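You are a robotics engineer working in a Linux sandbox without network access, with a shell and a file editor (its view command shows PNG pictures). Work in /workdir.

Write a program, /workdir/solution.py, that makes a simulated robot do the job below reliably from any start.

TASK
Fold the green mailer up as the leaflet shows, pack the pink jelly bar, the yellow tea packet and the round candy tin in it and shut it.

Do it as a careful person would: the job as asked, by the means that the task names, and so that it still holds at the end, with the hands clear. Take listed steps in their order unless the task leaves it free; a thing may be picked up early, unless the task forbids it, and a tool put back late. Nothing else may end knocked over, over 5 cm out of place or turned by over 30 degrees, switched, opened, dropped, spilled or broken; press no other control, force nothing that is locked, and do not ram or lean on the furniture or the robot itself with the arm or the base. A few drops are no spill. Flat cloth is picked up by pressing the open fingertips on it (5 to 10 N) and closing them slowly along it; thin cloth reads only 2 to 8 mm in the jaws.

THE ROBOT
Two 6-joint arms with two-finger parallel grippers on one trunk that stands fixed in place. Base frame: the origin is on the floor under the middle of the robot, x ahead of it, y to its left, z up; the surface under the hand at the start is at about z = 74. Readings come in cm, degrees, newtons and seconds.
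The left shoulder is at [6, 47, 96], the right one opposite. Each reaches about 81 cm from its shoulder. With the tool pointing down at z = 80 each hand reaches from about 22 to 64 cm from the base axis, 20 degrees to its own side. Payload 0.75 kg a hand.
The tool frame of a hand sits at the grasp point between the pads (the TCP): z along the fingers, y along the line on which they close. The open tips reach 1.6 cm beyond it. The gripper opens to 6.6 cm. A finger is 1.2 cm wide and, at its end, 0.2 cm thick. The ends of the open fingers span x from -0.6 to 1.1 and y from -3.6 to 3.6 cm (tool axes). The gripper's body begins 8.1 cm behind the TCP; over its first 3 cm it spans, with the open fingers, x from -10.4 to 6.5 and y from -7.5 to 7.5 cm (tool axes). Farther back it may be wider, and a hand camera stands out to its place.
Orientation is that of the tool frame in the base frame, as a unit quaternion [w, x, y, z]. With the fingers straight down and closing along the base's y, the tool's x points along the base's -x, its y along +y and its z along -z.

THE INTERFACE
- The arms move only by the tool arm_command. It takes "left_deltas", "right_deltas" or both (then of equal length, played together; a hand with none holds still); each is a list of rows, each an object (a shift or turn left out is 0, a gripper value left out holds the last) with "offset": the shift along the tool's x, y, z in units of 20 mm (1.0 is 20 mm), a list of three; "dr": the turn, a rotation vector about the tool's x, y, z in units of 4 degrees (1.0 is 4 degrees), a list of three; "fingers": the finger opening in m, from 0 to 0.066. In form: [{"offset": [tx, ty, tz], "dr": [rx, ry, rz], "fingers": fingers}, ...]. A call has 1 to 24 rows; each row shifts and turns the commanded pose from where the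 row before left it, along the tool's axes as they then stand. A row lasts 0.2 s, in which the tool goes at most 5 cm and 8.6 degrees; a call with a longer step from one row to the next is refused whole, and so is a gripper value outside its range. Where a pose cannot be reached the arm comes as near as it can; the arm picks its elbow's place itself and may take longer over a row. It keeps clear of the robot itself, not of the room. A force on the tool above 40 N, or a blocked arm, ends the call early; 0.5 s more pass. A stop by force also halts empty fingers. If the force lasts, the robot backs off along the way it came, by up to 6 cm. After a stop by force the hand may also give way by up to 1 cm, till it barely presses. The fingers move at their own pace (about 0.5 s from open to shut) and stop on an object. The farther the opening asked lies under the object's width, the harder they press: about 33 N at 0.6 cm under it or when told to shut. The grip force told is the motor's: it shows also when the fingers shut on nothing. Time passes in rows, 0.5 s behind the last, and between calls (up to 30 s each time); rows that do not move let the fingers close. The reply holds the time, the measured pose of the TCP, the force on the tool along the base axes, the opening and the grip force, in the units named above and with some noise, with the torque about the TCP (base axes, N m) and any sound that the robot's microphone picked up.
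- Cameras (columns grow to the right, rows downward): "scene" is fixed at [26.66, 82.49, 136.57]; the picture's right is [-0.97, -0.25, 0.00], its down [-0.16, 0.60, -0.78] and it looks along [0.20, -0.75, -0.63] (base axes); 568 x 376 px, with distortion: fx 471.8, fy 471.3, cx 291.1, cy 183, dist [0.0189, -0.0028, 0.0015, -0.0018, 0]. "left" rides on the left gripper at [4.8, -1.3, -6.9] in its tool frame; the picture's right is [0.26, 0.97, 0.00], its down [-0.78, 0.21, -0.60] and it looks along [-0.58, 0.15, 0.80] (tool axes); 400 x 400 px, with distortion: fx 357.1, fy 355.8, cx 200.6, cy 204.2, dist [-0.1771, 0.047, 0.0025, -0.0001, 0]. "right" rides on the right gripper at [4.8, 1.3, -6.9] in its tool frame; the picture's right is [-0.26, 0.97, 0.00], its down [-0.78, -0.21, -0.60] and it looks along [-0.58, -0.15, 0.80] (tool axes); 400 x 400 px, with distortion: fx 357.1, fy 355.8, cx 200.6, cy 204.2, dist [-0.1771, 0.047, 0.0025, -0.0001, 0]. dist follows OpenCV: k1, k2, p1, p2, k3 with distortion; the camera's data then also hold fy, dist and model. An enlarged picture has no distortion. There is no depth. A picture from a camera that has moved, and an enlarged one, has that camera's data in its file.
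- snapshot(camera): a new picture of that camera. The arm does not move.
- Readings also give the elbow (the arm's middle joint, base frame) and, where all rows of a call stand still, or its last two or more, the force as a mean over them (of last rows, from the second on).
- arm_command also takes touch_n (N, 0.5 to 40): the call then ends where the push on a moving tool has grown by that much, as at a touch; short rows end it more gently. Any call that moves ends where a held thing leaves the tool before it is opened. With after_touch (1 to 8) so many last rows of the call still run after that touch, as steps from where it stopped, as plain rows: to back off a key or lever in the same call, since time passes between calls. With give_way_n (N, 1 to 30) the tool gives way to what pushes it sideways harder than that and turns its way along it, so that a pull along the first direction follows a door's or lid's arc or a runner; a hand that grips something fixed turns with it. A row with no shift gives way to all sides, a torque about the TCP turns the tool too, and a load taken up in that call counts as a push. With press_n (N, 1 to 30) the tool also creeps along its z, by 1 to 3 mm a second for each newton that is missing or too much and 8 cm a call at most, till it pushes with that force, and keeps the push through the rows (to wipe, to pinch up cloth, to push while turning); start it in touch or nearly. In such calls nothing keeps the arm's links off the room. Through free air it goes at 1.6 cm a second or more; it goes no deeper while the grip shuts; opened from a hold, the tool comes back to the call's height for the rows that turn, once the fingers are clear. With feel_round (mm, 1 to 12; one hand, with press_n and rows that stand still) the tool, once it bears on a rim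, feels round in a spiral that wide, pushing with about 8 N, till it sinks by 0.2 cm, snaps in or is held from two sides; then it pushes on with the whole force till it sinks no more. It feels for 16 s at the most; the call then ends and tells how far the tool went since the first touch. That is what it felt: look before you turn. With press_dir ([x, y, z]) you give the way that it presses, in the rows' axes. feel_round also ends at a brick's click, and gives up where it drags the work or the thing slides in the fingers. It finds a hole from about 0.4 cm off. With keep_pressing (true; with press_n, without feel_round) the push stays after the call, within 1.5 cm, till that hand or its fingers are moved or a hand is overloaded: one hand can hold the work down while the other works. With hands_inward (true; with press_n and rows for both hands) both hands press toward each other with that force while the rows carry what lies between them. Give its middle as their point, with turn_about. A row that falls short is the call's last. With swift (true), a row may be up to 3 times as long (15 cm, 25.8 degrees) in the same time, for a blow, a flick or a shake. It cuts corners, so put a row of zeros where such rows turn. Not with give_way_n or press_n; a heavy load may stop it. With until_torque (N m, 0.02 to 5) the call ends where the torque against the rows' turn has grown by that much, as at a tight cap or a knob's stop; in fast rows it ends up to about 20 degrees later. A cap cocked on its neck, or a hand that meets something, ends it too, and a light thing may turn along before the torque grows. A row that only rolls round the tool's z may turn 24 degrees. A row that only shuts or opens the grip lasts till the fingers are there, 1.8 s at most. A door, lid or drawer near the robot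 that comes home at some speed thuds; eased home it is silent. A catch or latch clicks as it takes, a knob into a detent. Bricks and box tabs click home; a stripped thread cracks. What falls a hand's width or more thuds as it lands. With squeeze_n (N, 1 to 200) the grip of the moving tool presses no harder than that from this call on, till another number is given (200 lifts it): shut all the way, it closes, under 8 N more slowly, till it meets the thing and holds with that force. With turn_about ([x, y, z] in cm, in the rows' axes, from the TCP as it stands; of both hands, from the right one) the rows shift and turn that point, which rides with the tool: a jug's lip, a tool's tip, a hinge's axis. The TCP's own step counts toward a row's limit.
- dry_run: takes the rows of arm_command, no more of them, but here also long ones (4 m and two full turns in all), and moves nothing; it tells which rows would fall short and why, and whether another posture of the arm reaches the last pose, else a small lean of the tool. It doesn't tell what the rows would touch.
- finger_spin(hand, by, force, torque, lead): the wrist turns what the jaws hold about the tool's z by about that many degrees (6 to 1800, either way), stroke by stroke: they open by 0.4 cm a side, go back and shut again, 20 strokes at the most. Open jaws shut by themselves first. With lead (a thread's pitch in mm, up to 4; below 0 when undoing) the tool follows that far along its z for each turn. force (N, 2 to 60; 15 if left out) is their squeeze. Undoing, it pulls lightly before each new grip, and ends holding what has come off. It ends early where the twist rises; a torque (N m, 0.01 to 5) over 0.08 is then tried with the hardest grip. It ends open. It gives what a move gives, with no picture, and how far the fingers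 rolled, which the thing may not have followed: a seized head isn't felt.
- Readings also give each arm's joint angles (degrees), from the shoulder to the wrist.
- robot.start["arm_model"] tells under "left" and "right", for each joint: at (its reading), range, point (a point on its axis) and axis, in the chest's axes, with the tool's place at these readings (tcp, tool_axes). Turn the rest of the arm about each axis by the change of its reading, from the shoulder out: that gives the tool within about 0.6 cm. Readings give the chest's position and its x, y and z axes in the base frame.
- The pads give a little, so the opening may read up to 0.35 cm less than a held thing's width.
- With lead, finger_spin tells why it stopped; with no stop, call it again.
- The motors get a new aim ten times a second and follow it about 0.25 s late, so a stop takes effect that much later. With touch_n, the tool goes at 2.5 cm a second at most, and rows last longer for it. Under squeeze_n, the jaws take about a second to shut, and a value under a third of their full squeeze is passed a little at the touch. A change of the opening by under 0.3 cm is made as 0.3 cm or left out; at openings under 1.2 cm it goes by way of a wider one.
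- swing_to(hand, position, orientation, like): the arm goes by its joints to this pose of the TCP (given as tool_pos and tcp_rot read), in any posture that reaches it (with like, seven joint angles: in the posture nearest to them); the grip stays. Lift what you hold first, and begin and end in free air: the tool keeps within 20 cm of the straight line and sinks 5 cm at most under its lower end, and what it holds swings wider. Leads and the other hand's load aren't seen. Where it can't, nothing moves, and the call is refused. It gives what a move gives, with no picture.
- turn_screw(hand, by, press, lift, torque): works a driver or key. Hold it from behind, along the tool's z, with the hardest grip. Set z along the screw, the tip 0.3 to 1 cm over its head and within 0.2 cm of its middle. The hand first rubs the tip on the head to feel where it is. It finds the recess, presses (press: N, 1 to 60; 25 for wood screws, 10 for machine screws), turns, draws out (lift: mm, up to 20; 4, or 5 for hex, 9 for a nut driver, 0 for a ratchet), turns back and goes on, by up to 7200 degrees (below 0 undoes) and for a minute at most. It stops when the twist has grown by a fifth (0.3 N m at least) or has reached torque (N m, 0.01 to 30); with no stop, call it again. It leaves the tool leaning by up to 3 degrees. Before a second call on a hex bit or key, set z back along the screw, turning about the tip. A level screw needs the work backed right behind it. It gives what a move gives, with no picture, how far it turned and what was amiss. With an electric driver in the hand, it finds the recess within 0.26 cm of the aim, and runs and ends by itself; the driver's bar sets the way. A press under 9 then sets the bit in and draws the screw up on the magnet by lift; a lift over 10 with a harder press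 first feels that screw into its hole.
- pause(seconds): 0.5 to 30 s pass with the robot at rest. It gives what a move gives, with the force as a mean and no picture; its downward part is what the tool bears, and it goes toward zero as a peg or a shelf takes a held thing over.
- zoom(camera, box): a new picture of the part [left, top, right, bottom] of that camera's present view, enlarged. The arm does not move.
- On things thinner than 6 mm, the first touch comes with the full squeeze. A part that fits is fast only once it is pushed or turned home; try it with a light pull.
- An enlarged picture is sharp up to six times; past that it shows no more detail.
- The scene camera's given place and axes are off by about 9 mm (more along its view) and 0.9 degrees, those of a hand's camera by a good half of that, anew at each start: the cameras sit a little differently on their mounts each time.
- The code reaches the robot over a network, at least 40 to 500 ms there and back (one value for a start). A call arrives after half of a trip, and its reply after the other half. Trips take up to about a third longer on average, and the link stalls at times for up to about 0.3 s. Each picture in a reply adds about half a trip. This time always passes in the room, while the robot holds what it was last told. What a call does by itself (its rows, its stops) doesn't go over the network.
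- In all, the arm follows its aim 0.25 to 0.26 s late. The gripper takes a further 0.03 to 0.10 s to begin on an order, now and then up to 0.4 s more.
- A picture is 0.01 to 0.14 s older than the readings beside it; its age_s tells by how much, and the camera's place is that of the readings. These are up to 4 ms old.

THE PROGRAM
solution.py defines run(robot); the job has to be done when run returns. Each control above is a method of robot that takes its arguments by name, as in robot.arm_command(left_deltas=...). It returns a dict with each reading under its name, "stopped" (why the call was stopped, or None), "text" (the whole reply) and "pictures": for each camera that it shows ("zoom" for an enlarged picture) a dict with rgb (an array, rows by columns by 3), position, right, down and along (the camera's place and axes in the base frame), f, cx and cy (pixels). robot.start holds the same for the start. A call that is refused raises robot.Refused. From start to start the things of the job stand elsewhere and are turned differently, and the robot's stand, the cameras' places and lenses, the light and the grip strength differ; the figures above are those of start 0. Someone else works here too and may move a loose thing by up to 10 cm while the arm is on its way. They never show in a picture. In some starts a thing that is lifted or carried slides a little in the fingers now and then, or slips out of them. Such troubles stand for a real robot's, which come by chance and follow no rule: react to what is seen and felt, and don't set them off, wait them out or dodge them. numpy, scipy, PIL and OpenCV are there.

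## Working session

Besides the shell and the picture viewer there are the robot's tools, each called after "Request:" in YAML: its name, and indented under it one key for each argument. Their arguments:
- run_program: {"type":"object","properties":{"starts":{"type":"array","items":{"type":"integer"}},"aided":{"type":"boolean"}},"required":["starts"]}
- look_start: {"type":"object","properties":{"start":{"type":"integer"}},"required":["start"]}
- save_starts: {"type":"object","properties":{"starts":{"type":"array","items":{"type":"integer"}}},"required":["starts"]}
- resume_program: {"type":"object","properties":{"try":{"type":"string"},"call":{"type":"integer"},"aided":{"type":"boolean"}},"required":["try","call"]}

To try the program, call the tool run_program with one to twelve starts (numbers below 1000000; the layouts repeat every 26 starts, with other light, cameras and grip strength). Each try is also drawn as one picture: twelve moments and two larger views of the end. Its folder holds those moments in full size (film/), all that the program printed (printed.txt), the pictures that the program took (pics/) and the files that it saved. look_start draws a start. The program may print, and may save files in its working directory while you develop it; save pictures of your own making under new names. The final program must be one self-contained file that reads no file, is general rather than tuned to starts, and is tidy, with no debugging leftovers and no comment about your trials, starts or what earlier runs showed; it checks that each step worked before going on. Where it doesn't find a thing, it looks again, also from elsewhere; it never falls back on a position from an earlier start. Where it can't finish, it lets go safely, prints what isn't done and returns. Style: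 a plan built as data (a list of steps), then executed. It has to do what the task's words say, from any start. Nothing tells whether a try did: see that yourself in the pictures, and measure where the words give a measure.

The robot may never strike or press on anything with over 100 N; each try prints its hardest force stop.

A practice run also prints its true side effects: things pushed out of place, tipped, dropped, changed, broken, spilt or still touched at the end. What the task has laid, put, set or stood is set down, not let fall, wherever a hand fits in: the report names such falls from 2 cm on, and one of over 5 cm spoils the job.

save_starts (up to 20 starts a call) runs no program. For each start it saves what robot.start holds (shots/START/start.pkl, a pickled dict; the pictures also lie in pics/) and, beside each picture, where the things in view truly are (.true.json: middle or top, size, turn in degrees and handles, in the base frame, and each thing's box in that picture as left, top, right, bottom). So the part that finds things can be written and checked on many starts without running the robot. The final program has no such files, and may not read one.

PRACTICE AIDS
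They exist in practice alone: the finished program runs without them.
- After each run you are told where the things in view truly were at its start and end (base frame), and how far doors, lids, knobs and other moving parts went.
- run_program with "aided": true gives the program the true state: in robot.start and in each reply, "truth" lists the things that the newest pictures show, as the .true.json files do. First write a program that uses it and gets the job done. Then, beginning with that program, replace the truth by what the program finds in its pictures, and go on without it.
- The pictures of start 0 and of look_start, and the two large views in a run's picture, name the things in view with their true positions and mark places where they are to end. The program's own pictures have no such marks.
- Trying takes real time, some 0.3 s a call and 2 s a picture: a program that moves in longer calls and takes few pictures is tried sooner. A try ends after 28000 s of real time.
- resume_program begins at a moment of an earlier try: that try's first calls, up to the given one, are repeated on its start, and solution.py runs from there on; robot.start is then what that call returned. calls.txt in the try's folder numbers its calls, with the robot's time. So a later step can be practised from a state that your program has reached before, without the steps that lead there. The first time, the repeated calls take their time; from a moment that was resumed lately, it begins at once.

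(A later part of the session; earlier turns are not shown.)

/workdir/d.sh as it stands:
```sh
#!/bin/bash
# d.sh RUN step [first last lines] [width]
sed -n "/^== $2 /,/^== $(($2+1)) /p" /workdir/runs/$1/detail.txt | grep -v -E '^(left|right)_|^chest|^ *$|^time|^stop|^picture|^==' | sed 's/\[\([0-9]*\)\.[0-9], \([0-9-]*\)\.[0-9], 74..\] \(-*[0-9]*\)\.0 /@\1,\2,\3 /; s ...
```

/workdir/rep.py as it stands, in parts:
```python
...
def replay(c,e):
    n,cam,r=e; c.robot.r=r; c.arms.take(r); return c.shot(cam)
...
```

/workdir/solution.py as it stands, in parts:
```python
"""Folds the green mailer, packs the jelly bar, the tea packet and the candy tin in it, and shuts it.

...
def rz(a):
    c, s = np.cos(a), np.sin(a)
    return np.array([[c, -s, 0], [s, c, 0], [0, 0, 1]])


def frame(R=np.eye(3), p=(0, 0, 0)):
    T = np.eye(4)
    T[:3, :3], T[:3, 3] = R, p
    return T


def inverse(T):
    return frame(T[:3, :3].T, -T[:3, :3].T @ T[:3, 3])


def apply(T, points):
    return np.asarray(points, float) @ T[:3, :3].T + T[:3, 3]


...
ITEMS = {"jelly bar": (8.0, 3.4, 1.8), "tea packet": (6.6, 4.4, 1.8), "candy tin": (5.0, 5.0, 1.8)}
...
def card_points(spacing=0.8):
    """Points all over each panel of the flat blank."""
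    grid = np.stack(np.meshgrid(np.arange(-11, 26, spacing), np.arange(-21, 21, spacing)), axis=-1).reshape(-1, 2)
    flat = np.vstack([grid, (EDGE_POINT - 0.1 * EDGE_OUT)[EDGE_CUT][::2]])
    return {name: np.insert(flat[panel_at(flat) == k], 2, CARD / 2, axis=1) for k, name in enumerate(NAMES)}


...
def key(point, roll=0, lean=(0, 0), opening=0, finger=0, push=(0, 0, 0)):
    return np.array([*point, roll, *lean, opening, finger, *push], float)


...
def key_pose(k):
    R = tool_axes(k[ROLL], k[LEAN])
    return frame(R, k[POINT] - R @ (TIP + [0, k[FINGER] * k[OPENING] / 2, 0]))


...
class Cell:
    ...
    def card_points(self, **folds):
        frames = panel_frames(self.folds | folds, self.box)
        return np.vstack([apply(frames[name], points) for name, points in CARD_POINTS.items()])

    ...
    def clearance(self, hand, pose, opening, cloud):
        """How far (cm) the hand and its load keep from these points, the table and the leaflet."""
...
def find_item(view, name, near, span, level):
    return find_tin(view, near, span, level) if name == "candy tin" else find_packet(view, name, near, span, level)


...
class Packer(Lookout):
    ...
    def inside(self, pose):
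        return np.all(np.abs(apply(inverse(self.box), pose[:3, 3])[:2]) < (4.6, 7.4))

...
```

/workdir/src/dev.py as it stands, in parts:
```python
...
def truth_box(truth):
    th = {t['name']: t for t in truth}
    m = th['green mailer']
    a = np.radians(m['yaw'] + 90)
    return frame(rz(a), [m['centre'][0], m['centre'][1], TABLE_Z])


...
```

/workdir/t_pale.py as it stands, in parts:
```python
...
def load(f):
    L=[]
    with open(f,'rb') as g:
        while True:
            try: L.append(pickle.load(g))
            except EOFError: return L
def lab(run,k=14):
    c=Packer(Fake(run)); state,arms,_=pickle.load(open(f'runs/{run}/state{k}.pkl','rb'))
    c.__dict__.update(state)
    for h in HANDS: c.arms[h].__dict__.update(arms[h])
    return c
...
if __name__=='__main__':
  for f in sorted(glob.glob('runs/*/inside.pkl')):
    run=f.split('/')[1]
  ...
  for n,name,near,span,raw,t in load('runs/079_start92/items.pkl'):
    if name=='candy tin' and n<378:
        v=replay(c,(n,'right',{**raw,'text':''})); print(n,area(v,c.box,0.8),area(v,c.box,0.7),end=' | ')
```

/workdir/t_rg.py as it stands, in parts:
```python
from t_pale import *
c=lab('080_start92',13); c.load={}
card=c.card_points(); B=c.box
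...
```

```bash
cd /workdir && cmp solution.py old/final_083.py && diff -rq old/src_083 src | grep -v pycache; cat > t_rg2.py <<'EOF'
from t_pale import *
c=lab('080_start92',13); c.load={}
card=c.card_points(); B=c.box; loc=apply(inverse(B),card)
side=card[(np.abs(loc[:,1])>6.5)&(loc[:,2]>1)&(loc[:,2]<6.3)&(np.abs(loc[:,0])<4.7)]
rest=card[loc[:,2]>1]
for name,ys in (('jelly bar',(2.8,3.2,3.5,3.8)),('tea packet',(-2.3,-2.6,-2.9))):
    for y in ys:
        w=ITEMS[name][1]+0.6
        print(name,y,*[np.array([min(c.clearance('right',B@key_pose(key((x,y,z),180,(-22,-np.sign(y)*t),w)),w,cl)+0 for x,z in ((0.9,1.3),(0.9,3.5),(1.2,1.3))) for t in (0,4,8,12)]) for cl in (side,rest)])
E={}
for f in sorted(glob.glob('runs/*/inside.pkl')):
    run=f.split('/')[1]
    try: c=lab(run)
    except Exception as e: continue
    for n,name,level,box,raw,t in load(f):
        if name=='candy tin' or not t or not any(x['name']=='green mailer' for x in raw['truth']): continue
        v=replay(c,(n,'right',{**raw,'text':''})); P=find_item(v,name,box[:3,3],8,74.3)
        if P is None: print('none',run,name); continue
        P=inverse(box)@P; T=inverse(truth_box(raw['truth']))@frame(rz(np.radians(t[0]['yaw'])),t[0]['centre'])
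        yaw=lambda P:np.degrees(np.arctan2(P[1,0],P[0,0]))
        E.setdefault(name,[]).append([*(P[:2,3]-T[:2,3]),(yaw(P)-yaw(T)+90)%180-90])
for k,v in E.items(): v=np.array(v); print(k,len(v),'mean',v.mean(0),'sd',v.std(0),'min',v.min(0),'max',v.max(0))
EOF
python t_rg2.py; for r in runs/076_start* runs/069_start* runs/068_start* runs/084_start120; do ./d.sh $(basename $r) 20 2>/dev/null | grep " go l" | tail -2 | head -1 | sed 's/.*\[\(.*\)\] lag.*/\1/' | awk '{printf "%s ",$3}'; done; echo; grep -n "def lid_tip" -A 8 src/ops.py; grep -n "^def fit_mailer" -A 12 src/fit.py | cut -c1-140
```

```text
jelly bar 2.8 [0.38 0.76 0.78 0.63] [0.38 0.76 0.61 0.63]
jelly bar 3.2 [-0.01  0.36  0.72  0.63] [-0.01  0.36  0.61  0.61]
jelly bar 3.5 [-0.3   0.06  0.42  0.63] [-0.3   0.06  0.42  0.63]
jelly bar 3.8 [-0.6  -0.23  0.14  0.5 ] [-0.6  -0.23  0.14  0.5 ]
tea packet -2.3 [0.39 0.75 0.71 0.53] [0.39 0.73 0.6  0.53]
tea packet -2.6 [0.11 0.45 0.71 0.53] [0.11 0.45 0.61 0.53]
tea packet -2.9 [-0.19  0.22  0.57  0.53] [-0.19  0.22  0.57  0.53]
jelly bar 37 mean [0.94 0.27 0.33] sd [0.43 0.17 0.96] min [ 0.24 -0.05 -2.31] max [2.14 0.74 2.6 ]
tea packet 37 mean [0.3  0.07 0.74] sd [0.19 0.16 0.91] min [-0.06 -0.24 -1.41] max [0.92 0.43 2.78]
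5.77 5.86 5.87 5.86 6.1 5.82 5.84 5.75 5.76 5.72 5.76 5.82 5.79 5.72 5.94 5.78 5.77 5.9 5.83 5.85 5.92 5.78 5.68 5.86 5.88 5.77 5.84 
367:def lid_tip(hand, angle, s, pitch, opening, off=0.15, push=0):
368-    """The rear fingertip on the lid."""
369-    point = on_lid(angle, s, 0.5, off)
370-    return mirror(turned(key(point, -90, (0, 20), opening, 1, (0, 0, -push)), point, (0, -pitch, 0)), side_of(hand))
371-
372-
373-def press_lid(hand):
374-    """Let the flap go and press the lid home."""
375-    at = partial(lid_tip, hand)
165:def fit_mailer(sights, likely, loose, fixed):
166-    """The state that best explains the views, and its misfit. The search begins at each of the likely states;
167-    where none fits, it tries other places, and then lets every fold be loose."""
168-    def fit(state, loose):
169-        state = refine_mailer(sights, scan_mailer(sights, state, likely, loose, fixed), fixed)
170-        score = (total_score(sights, state, range(len(NAMES)))
171-                 - sum(surprise(name, state[k], likely) for name, k in FOLDS.items()))
172-        return score, np.mean([sight.misfit(state_frames(state)) for sight in sights]), state
173-
174-    def best(fits):
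175-        return max(fits, key=lambda fit: fit[0])
176-
177-    found = best(fit(state, loose) for state in likely)
```

```bash
cd /workdir && ls && wc -l src/*.py solution.py && cmp solution.py old/final_083.py && cat mk.sh
```

```text
c.sh
cal.pkl
callib.py
d.sh
devlib.py
e.sh
f.sh
g.sh
kin.txt
kin_a.txt
kin_all.txt
kin_b.txt
known.pkl
known.py
l.sh
lat.py
lg.sh
loc.py
localsim.py
looklib.py
mk.sh
mont.py
old
pics
r.sh
rect.py
rep.py
runs
s.sh
shots
solution.py
src
start0
t_all.py
t_b.py
t_c10.py
t_c11.py
t_c3.py
t_c4.py
t_c5.py
t_c6.py
t_c7.py
t_c8.py
t_c9.py
t_cal.py
t_cal2.py
t_cb.py
t_ear.py
t_end.py
t_ex.py
t_ex2.py
t_f1.py
t_f2.py
t_flick.py
t_fr.py
t_g1.py
t_gap.py
t_h2.py
t_h3.py
t_h4.py
t_h5.py
t_hh.py
t_i1.py
t_i2.py
t_i3.py
t_k2.py
t_k3.py
t_kin.py
t_l1.py
t_l2.py
t_l3.py
t_l4.py
t_lay.py
t_learn.py
t_mv.py
t_mv2.py
t_pale.py
t_pale2.py
t_ph.py
t_r3.py
t_r4.py
t_rg.py
t_rg2.py
t_roll.py
t_room.py
t_room2.py
t_s1.py
t_s2.py
t_s4.py
t_sh.py
t_slot.py
t_st.py
t_tin_in.py
t_top.py
t_v1.py
t_v10.py
t_v11.py
t_v12.py
t_v2.py
t_v3.py
t_v4.py
t_v5.py
t_v6.py
t_v7.py
t_v8.py
t_v9.py
t_x.py
tidy.py
tx.sh
v
x_flick.py
x_shut.py
x_slip.py
   136 src/arm.py
   332 src/cell.py
   264 src/dev.py
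   182 src/fit.py
   160 src/look.py
   168 src/model.py
   197 src/motion.py
   395 src/ops.py
   572 src/task.py
   381 src/vision.py
  2523 solution.py
  5310 total
#!/bin/bash
# usage: ./mk.sh "arguments of develop()"   or   ./mk.sh final
cd /workdir/src
if [ "$1" = final ]; then cat arm.py model.py motion.py cell.py vision.py fit.py look.py ops.py task.py > ../solution.py; exit; fi
cat arm.py model.py motion.py cell.py vision.py fit.py look.py ops.py task.py dev.py $2 > ../solution.py
printf "\n\ndef run(robot):\n    develop(robot, $1)\n" >> ../solution.py
```

```bash
cd /workdir && cat src/ops.py
```

```text
# ---- Moves that fold the mailer ----

# A move is (hand, keys, options). With options None the hand travels through free air to its one key.
def cos(a):
    return np.cos(np.radians(a))


def sin(a):
    return np.sin(np.radians(a))


def to(hand, k):
    return hand, [k], None


def along(hand, keys, **options):
    return hand, list(keys), options


def press_on(hand, k, force):
    """Set a fingertip on the card under a key's point and hold it down."""
    k = set_on(k, k[POINT][2] + CARD, force)
    return [to(hand, moved(k, 2 * UP)), along(hand, [moved(k), k], step=0.8, rest=True)]


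def lift_off(hand, k):
    return [along(hand, [moved(k), moved(k, 2.2 * UP)], step=1.0)]


def on_wall(end, radius, angle, y, off=0.0):
    """A point by the front (end -1) or back (end 1) wall, off cm outside its plane."""
    return end * (5.15 + radius * cos(angle) + off * sin(angle)), y, CARD / 2 + radius * sin(angle) - off * cos(angle)


def flick_front(push, down):
    """Set a fingertip on the table before the front wall, push against its edge and take it up along its arc."""
    def at(angle, out=0.0, push=0, down=0):
        radial, onward = np.array([[-cos(angle), 0, sin(angle)], [sin(angle), 0, cos(angle)]])
        k = set_on(key((-5.15 + 0.3 * min(angle / 30, 1), -6.3, 0), 90, (-3, -28), OPEN, 1), 0)
        return moved(k, (5.9 + out) * radial, -radial * push - UP * down + onward * min(angle / 5, 3.5) * (push > 0))

    return [to("right", moved(at(0, 0.8), (0, 1, 1.3))),
            along("right", [moved(at(0, 0.8), (0, 1, 0), -UP * down), at(0, 0, 3, down), at(0, 0, push / 2, down),
                            at(0, 0, push, down / 2)], step=0.5),
            along("right", [at(a, 0, np.interp(a, (30, 55), (push, 6)))
                            for a in (0, 3, 6, 9, 12, 16, 20, *range(25, 66, 5))]),
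            along("right", [at(65, 1.2), at(40, 2)])]


def crease_front():
    """Get a finger under the front wall and bend it far over, so that it springs back to about upright."""
    def at(radius, angle, back=-6, opening=3.5):
        return key(on_wall(-1, radius, angle, -5), 90, (back, -36), opening, 1)

    return [to("right", at(7, 12, -3, OPEN)),
            along("right", [at(5.4, 14, -3, OPEN), at(4.6, 32, -8, OPEN), at(4.2, 55, -10, OPEN),
                            at(4.2, 90, -8, 5)], step=1.2),
            along("right", [at(4.4, a) for a in (104, 119, 134, 149, 153)], step=1.2),
            along("right", [at(4.7, 130), at(5.2, 95), at(8, 80)], step=2)]


def about_front(k, angle):
    """The key turned inward about the front wall's crease."""
    return turned(k, (-5.15, 0, CARD / 2), (0, angle, 0))


# Ways to pinch the front wall: the fingertips' y and z, and the hand's lean and roll. BY_SIDE pinches a side wall.
LEANING = [(4.5, 2.8, 35, -90), (2.0, 3.0, 35, -90), (2.0, 3.2, 35, 90), (2.0, 2.8, 20, -90), (2.0, 2.8, 20, 90)]
UPRIGHT = [(2.0, 2.8, 0, -90), (2.0, 2.8, -12, -90)]
ASIDE = [(2.2, 4.15, 48, -90)]
BY_SIDE = [()]
HELD = 88.5
# The fingers shut firmly only in one step from an opening about this wide.
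AJAR = 1.5


def grip_key(hand, style, wall=HELD):
    """The hand shut on the mailer in one of these ways, with the front wall at this angle."""
    if not style:
        return mirror(key((-0.8, 8.0, 4.0), 180, (-38, 0)), side_of(hand))
    y, z, lean, roll = style
    return about_front(mirror(key((-5.15, y, z), roll, (0, lean)), side_of(hand)), wall - 90)


def drawn_back(k, distance, opening):
    return moved(k, -distance * key_pose(k)[:3, 2], opening=opening)


def open_grip(hand, style, rest):
    """The fingers astride a wall that rests at this angle."""
    k, sag = grip_key(hand, style), max(HELD - rest, 0)
    spread = 2.4 * sin(sag)
    return moved(k, about_front(k, -sag)[POINT] - k[POINT] - (spread / 2, 0, 0), opening=3.8 + spread)


def pinch(hand, style, rest=90):
    """Close on a wall, which sets it upright."""
    k, wide = grip_key(hand, style), open_grip(hand, style, rest)
    ajar = k + (wide - k) * AJAR / wide[OPENING]
    return [to(hand, drawn_back(wide, 5.5, wide[OPENING])), along(hand, [wide, ajar, k, k, k], rest=True)]


def grip_anew(hand, k):
    return [along(hand, [moved(k, opening=AJAR)] * 3 + [k] * 3, rest=True)]


def let_go(hand, k):
    return [along(hand, [k, moved(k, opening=3.4), drawn_back(k, 5.5, 3.4)])]


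def lid_key(a, y=4.8, radius=11.8):
    """A finger of the left hand under the lid, which stands in line with the back wall at this angle."""
    return key(on_wall(1, radius, a, y), max(18 - a * 1.05, -80),
               (-15 + min(a, 60) * 0.25, 53 + min(a, 40) * 0.35), OPEN, 1)


def under_lid(grip):
    """The right hand lifts the mailer a little, so that a finger of the left hand gets under the lid."""
    at = lid_key
    raised = turned(turned(grip, (25.9, 0, 0), (0, 9, 0)), (25.9, -6, 0), (4, 0, 0))
    return [to("left", moved(at(0, 14), 1.5 * UP)), along("right", [raised]),
            along("left", [at(1.5, 14), at(1.5, 9), at(2)]), along("right", [grip])]


def raise_back():
    """Lift the lid, and the back wall with it."""
    at = lid_key
    return [along("left", [at(a) for a in (8, 18, 32, 48)], step=2),
            along("left", [at(a) for a in (63, 75, 85, 93)], step=2),
            along("left", [at(a, 4) for a in (75, 55, 40)] + [at(38, 15)], step=3)]


def lay_back(rest):
    """Lay the back wall over the mailer's floor."""
    def at(a, y=3.8):
        return lid_key(a, y, 12.8)

    return [to("left", at(rest - 14, 15)), along("left", [at(rest - 14), at(rest + 5)], step=2),
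            along("left", [at(a) for a in np.linspace(rest + 5, 105, 5)[1:]] + [lid_key(120)], step=2),
            along("left", [lid_key(132), lid_key(141, radius=10.8), lid_key(149, radius=10)], step=2)]


def back_key(angle, lean, force=0):
    """A fingertip of the right hand on the outside of the back wall."""
    slant = (180 - angle) / 2
    return key(on_wall(1, 4.8, angle, -4.5, 0.15), 0, (5, -lean), push=(-force * sin(slant), 0, -force * cos(slant)))


def ease_back():
    """Let the back wall spring up again."""
    return [along("left", [lid_key(a) for a in (125, 105, 88, 74)] + [lid_key(74, 15)], step=3)]


DRAW_BY = (0, 11), (3, 11), (-3, 11), (8, 10), (0, 17), (-3, 17), (15, 6), (-8, 10)
HOLD_FLAT = key((3, -5.3, 0), 0, (12, 32))
HOLD_FRONT = key((3.7, 3, 0), 0, (15, 32))
HOLD_BACK = key((-1, -2.5, 0), 180, (-12, -38))
HOLD_WALL = key((-3.5, 7.7, 5.8), -90, (0, 50))
HOLD_STRIP = key((0, -15.5, 0), 90, (0, -42), OPEN)


def fold_in(hand, place, start, spare):
    """Sweep a panel inward with one finger, and squeeze it against the panel that it hangs on till the fingers are
    spare cm apart. place(angle, depth, reach, opening) gives the key for a fingertip so far from their crease."""
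    def at(angle, radius, behind=1.3):
        depth = radius * sin(angle) - 0.2 * cos(angle)
        return place(angle, depth, radius * cos(angle) + 0.6 * sin(angle), max(depth + 0.15 + behind, 0))

    shut = place(180, spare / 2 + 0.2, -2.8, spare)
    return [to(hand, at(start - 28, 5.4)),
            along(hand, [at(a, 3.25) for a in np.linspace(start - 24, 72, 8)], step=1.0),
            along(hand, [at(100, 3.1, 1.0), at(125, 3.0, 0.5)], step=1.0),
            along(hand, [at(150, 2.9, 0.1)] + [shut] * 4, step=1.2),
            along(hand, [at(140, 3.0, 0.8), at(100, 3.3), at(65, 5.3, 1.2)], step=2)]


def from_side(hand, end, hinge, heights, leans, pivot, tilt, tip_first=0):
    """For fold_in on an upright crease of a panel that stands at the front (end -1) or back (end 1),
    tilted outward about a pivot this high."""
    def place(angle, depth, reach, opening):
        height, lean = (np.interp(angle, (70, 165), ends) for ends in (heights, leans))
        trail = end * np.interp(angle, (-35, 0, 28, 60), (0, tip_first, tip_first, 0))
        k = key((end * (5.15 - depth), hinge + reach, height), -90, (trail, lean), opening, -end)
        return mirror(turned(k, (end * 5.15, 0, pivot), (0, end * tilt, 0)), side_of(hand))

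    return place


def fold_ear(hand, end, wall, start=0):
    place = from_side(hand, end, 8.0, (1.8, 2.8), (42, 57), CARD / 2, 90 - wall, 14 * (end > 0))
    return fold_in(hand, place, start, 0.85)


def right_back(hand, start):
    """Push the back wall upright from behind with the outer finger."""
    def at(angle, away=0):
        k = drawn_back(key(on_wall(1, 4.4, 90, 7.0, 0.15), -90, (0, 55), OPEN, 1), away, OPEN)
        return mirror(turned(k, (5.15, 0, CARD / 2), (0, 90 - angle, 0)), side_of(hand))

    return [to(hand, at(start - 12, 4)),
            along(hand, [at(start - 12), at(96), at(96), at(start - 8), at(start - 8, 4)], step=1.0)]


def fold_wing(hand, lid, start=42):
    return fold_in(hand, from_side(hand, 1, 7.2, (10.6, 11.3), (62, 70), 5.95, -lid), start, 0)


def bend_wing(hand, lid, start=0, most=88):
    """Pinch one of the lid's wings and turn it inward."""
    def at(angle, opening=0, away=0):
        k = drawn_back(key((5.15, 7.2 + 2.9, 5.95 + 5.9), -90, (0, 46)), away, opening)
        k = turned(turned(k, (5.15, 7.2, 0), (0, 0, angle)), (5.15, 0, 5.95), (0, -lid, 0))
        return mirror(k, side_of(hand))

    back = 0.56 * most - 6
    return [to(hand, at(start, 5, 4.5)),
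            along(hand, [at(start, 5), at(start, AJAR), at(start), at(start)], rest=True),
            along(hand, [at(a) for a in np.linspace(start, most, 8)[1:]]),
            along(hand, [at(a) for a in np.linspace(most, back, 4)[1:]] + [at(back, 3), at(back, 3, 4.5)], step=2)]


def rock(hand, grip, side, top=55):
    """Roll the held mailer onto one side and back."""
    def at(angle):
        return turned(moved(grip, -0.2 * UP * (angle > 0)), (0, side * 8.33, 0), (-side * angle, 0, 0))

    return [along(hand, [at(a) for a in np.linspace(0, top, 7)[1:]], step=2),
            along(hand, [at(a) for a in np.linspace(top, 0, 5)[1:]], step=3),
            *grip_anew(hand, grip)]


def strip_key(hand, y, z, lean, roll, opening=0, push=0):
    """The inner finger's tip by a side wall."""
    return mirror(key((-0.6, y, z), roll, (-4 - (roll + 174) / 15, lean), opening, 1, (0, 0, -push)), side_of(hand))


def astride(hand, y, z, outer_z, outer_y=8.45, push=0):
    """One fingertip inside a side wall and the other outside."""
    lean = np.degrees(np.arctan2(z - outer_z, outer_y - y))
    return strip_key(hand, y, z, lean, -172 + 0.6 * lean, min(np.hypot(z - outer_z, outer_y - y), OPEN), push)


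def raise_strip(hand):
    """Get under a side strip and stand it up."""
    def at(angle, radius, lean):
        return strip_key(hand, 8.33 + radius * cos(angle), 0.15 + radius * sin(angle), lean, -174 + 1.8 * lean)

    return [to(hand, at(7, 14, 40)),
            along(hand, [at(8, 10.5, 40), at(25, 10, 42), at(45, 9.8, 40), at(65, 9.6, 35), at(85, 9.6, 28)], step=2)]


def curl_strip(hand):
    """Bend the standing strip in over the ears."""
    def at(angle, radius, lean, opening=0):
        return strip_key(hand, 8.0 + radius * cos(angle), 5.95 + radius * sin(angle), lean, -174 + 1.8 * lean, opening)

    return [along(hand, [at(110, 3.8, 24), at(135, 4.0, 15, 3), astride(hand, 4.2, 7.8, 6.3, 10.7),
                         astride(hand, 3.7, 6.4, 4.5, 9.9), astride(hand, 3.6, 5.8, 4.2, 8.6)], step=1.2)]


def take_curled(hand, outer, slope):
    """Come astride a strip that is curled already, its inner wall at this slope, and set its outer wall up."""
    def at(part, spare=0.15):
        a, b = outer + part * (90 - outer), slope + part * (185 - slope)
        y, z = 8.33 + 5.8 * cos(a) + 0.6 * cos(b - 50), 0.15 + 5.8 * sin(a) + 0.6 * sin(b - 50)
        return astride(hand, y + 3.5 * cos(b) + spare * sin(b), z + 3.5 * sin(b) - spare * cos(b),
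                       0.15 + 4.3 * sin(a) - spare * cos(a), 8.33 + 4.3 * cos(a) + spare * sin(a))

    return [to(hand, drawn_back(at(0, 0.8), 3.5, at(0, 0.8)[OPENING])),
            along(hand, [at(0, 0.8), at(0), at(0.33), at(0.67), at(1), astride(hand, 3.6, 5.8, 4.2, 8.6)], step=1.0)]


def roll_strip(hand):
    """Draw the inner wall down toward the floor."""
    return [along(hand, [astride(hand, 3.7, 4.8, 3.7), astride(hand, 4.0, 3.6, 3.1), astride(hand, 4.5, 2.5, 2.5),
                         astride(hand, 5.2, 1.5, 1.7)], step=0.8)]


def close_strip(hand):
    """Squeeze the inner wall against the outer one."""
    return [along(hand, [astride(hand, 6.0, 1.7, 1.9), astride(hand, 6.8, 2.1, 2.2, 8.4),
                         astride(hand, 7.5, 2.6, 2.6, 8.2), astride(hand, 7.5, 2.8, 2.8, 8.2)], step=0.6)]


def seat_tab(hand, opening=0.8):
    """Push the squeezed wall down, so that its tab goes into the floor's slot."""
    def at(z, push):
        return astride(hand, 7.9 - opening / 2, z, z, 7.9 + opening / 2, push)

    return [along(hand, [at(3.4, 0)] * 2), along(hand, [at(2.2, 8), at(1.4, 10)], step=0.4)]


def lower_strip(hand, width):
    return [along(hand, [astride(hand, 8.45 - width, 2.6, 2.6), astride(hand, 8.45 - width, 1.4, 1.6)])]


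def leave_strip(hand):
    return [along(hand, [astride(hand, 6.4, 2.6, 2.6, 9.6), astride(hand, 6.4, 8, 7.3, 9.6)], step=2)]


def on_lid(angle, s, y, off=0.0):
    """A point s cm from the lid's crease and off cm outside its plane; the lid stands upright at angle 0."""
    return 5.15 - s * sin(angle) + off * cos(angle), y, 5.95 + s * cos(angle) + off * sin(angle)


def open_lid(hand, start=0, end=-50):
    """Push the lid back with a fingertip."""
    def at(angle, off=-0.4):
        return mirror(key(on_lid(angle, 8, 4.5, off), -130, (-30 - 0.3 * angle, 42)), side_of(hand))

    return [to(hand, at(start, -2.5)), along(hand, [at(a) for a in np.linspace(start, end, 5)], step=2),
            along(hand, [at(end / 2), at(0, -1)], step=3)]


def on_flap(lid, flap, d, y, off=0.0):
    """A point d cm from the flap's crease and off cm outside its plane."""
    x, _, z = on_lid(lid, 9.85, y)
    return x - d * sin(lid + flap) + off * cos(lid + flap), y, z + d * cos(lid + flap) + off * sin(lid + flap)


def fold_flap(hand, lid, start):
    """Pinch the flap and turn it inward."""
    def at(angle, y=4.2, opening=0):
        k = key((5.15, y, 5.95 + 9.85 + 2.8), 90, (0, 82), opening)
        k = turned(turned(k, (5.15, 0, 5.95 + 9.85), (0, -angle, 0)), (5.15, 0, 5.95), (0, -lid, 0))
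        return mirror(k, side_of(hand))

    return [to(hand, at(start, 9.5, 5)),
            along(hand, [at(start, opening=opening) for opening in (5, AJAR, 0, 0)], rest=True),
            along(hand, map(at, np.linspace(start, 112, 9)[1:])),
            along(hand, [at(94), at(75), at(57), at(57, opening=3), at(57, 9.5, 3)], step=2)]


def raise_lid(hand, lid, flap, lean):
    """Lift a half shut lid with the fingertips under its flap."""
    def at(angle, y=5.0, off=-1.0):
        return mirror(key(on_flap(angle, flap, 3.4, y, off), -90, lean), side_of(hand))

    return [to(hand, at(lid, 9.5, -2.4)), along(hand, [at(lid, 5, -2.4), *map(at, np.linspace(lid, -42, 8))]),
            along(hand, [at(-20), at(0, 5, -2), at(0, 9.5, -2)], step=2)]


def lid_grip(hand, lid, flap, d=3.2, s=6.6, off=0.15):
    """One fingertip on the flap, d cm from their crease, and the other on the lid."""
    front, back = np.array(on_flap(lid, flap, d, 0.5, off)), np.array(on_lid(lid, s, 0.5, off))
    x, _, z = back - front
    k = key(back, -90, (0, 20), np.hypot(x, z), 1)
    return mirror(turned(k, back, (0, -np.degrees(np.arctan2(z, x)), 0)), side_of(hand))


def tip_lid(hand, lid, flap):
    """Tip the lid forward while curling its flap in."""
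    at = partial(lid_grip, hand)
    return [to(hand, at(lid, flap, 3.0, 8.0, 1.3)),
            along(hand, [at(lid, flap, 3.2, 7.8), at(lid + 14, flap + 8, 3.2, 7.4), at(14, 85, 3.2, 6.8)], step=1.0),
            along(hand, [at(20, 105), at(24, 124), at(25, 124)], step=1.0)]


def lower_lid(hand):
    """Lower the lid till its curled flap is behind the front wall."""
    at = partial(lid_grip, hand, flap=124)
    return [along(hand, map(at, (34, 42, 50)), step=1.0), along(hand, map(at, (58, 66)), step=0.8)]


def lid_tip(hand, angle, s, pitch, opening, off=0.15, push=0):
    """The rear fingertip on the lid."""
    point = on_lid(angle, s, 0.5, off)
    return mirror(turned(key(point, -90, (0, 20), opening, 1, (0, 0, -push)), point, (0, -pitch, 0)), side_of(hand))


def press_lid(hand):
    """Let the flap go and press the lid home."""
    at = partial(lid_tip, hand)
    return [along(hand, [at(69, 6.6, 24, 3.9), at(72, 6.8, 8, 5)], step=0.8),
            along(hand, [at(80, 7, -4, 5.5), at(90, 7, -8, 5.5, push=4), at(93, 7, -8, 5.5, push=8)], step=0.6),
            along(hand, [at(90, 7, -8, 5.5), at(90, 7, -8, 5.5, 4)], step=0.8)]


def item_key(x, y, z, opening):
    return key((x, y, z + 0.4), 180, (-22, 0), opening)


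def put_in(size, y, level):
    """Lower a held thing into the mailer, slide it up to the back wall and let go."""
    def at(x, z, opening=0):
        return item_key(x, y, level + z, opening)

    x, wide = min(4.2 - size[0] / 2, 1.0), size[1] + 0.6
    last = x + (1.1 if size[0] > 7 else 0)
    return [to("right", at(x, 8.5 - level)),
            along("right", [at(x, 3), at(x, 0.6), at(last, 0.4), at(last, -0.1)], step=1.2, rest=True),
            along("right", [at(last, -0.1, wide)], grip=wide),
            along("right", [at(x, 8.5 - level, wide)], step=2.5, squeeze_n=200)]
```

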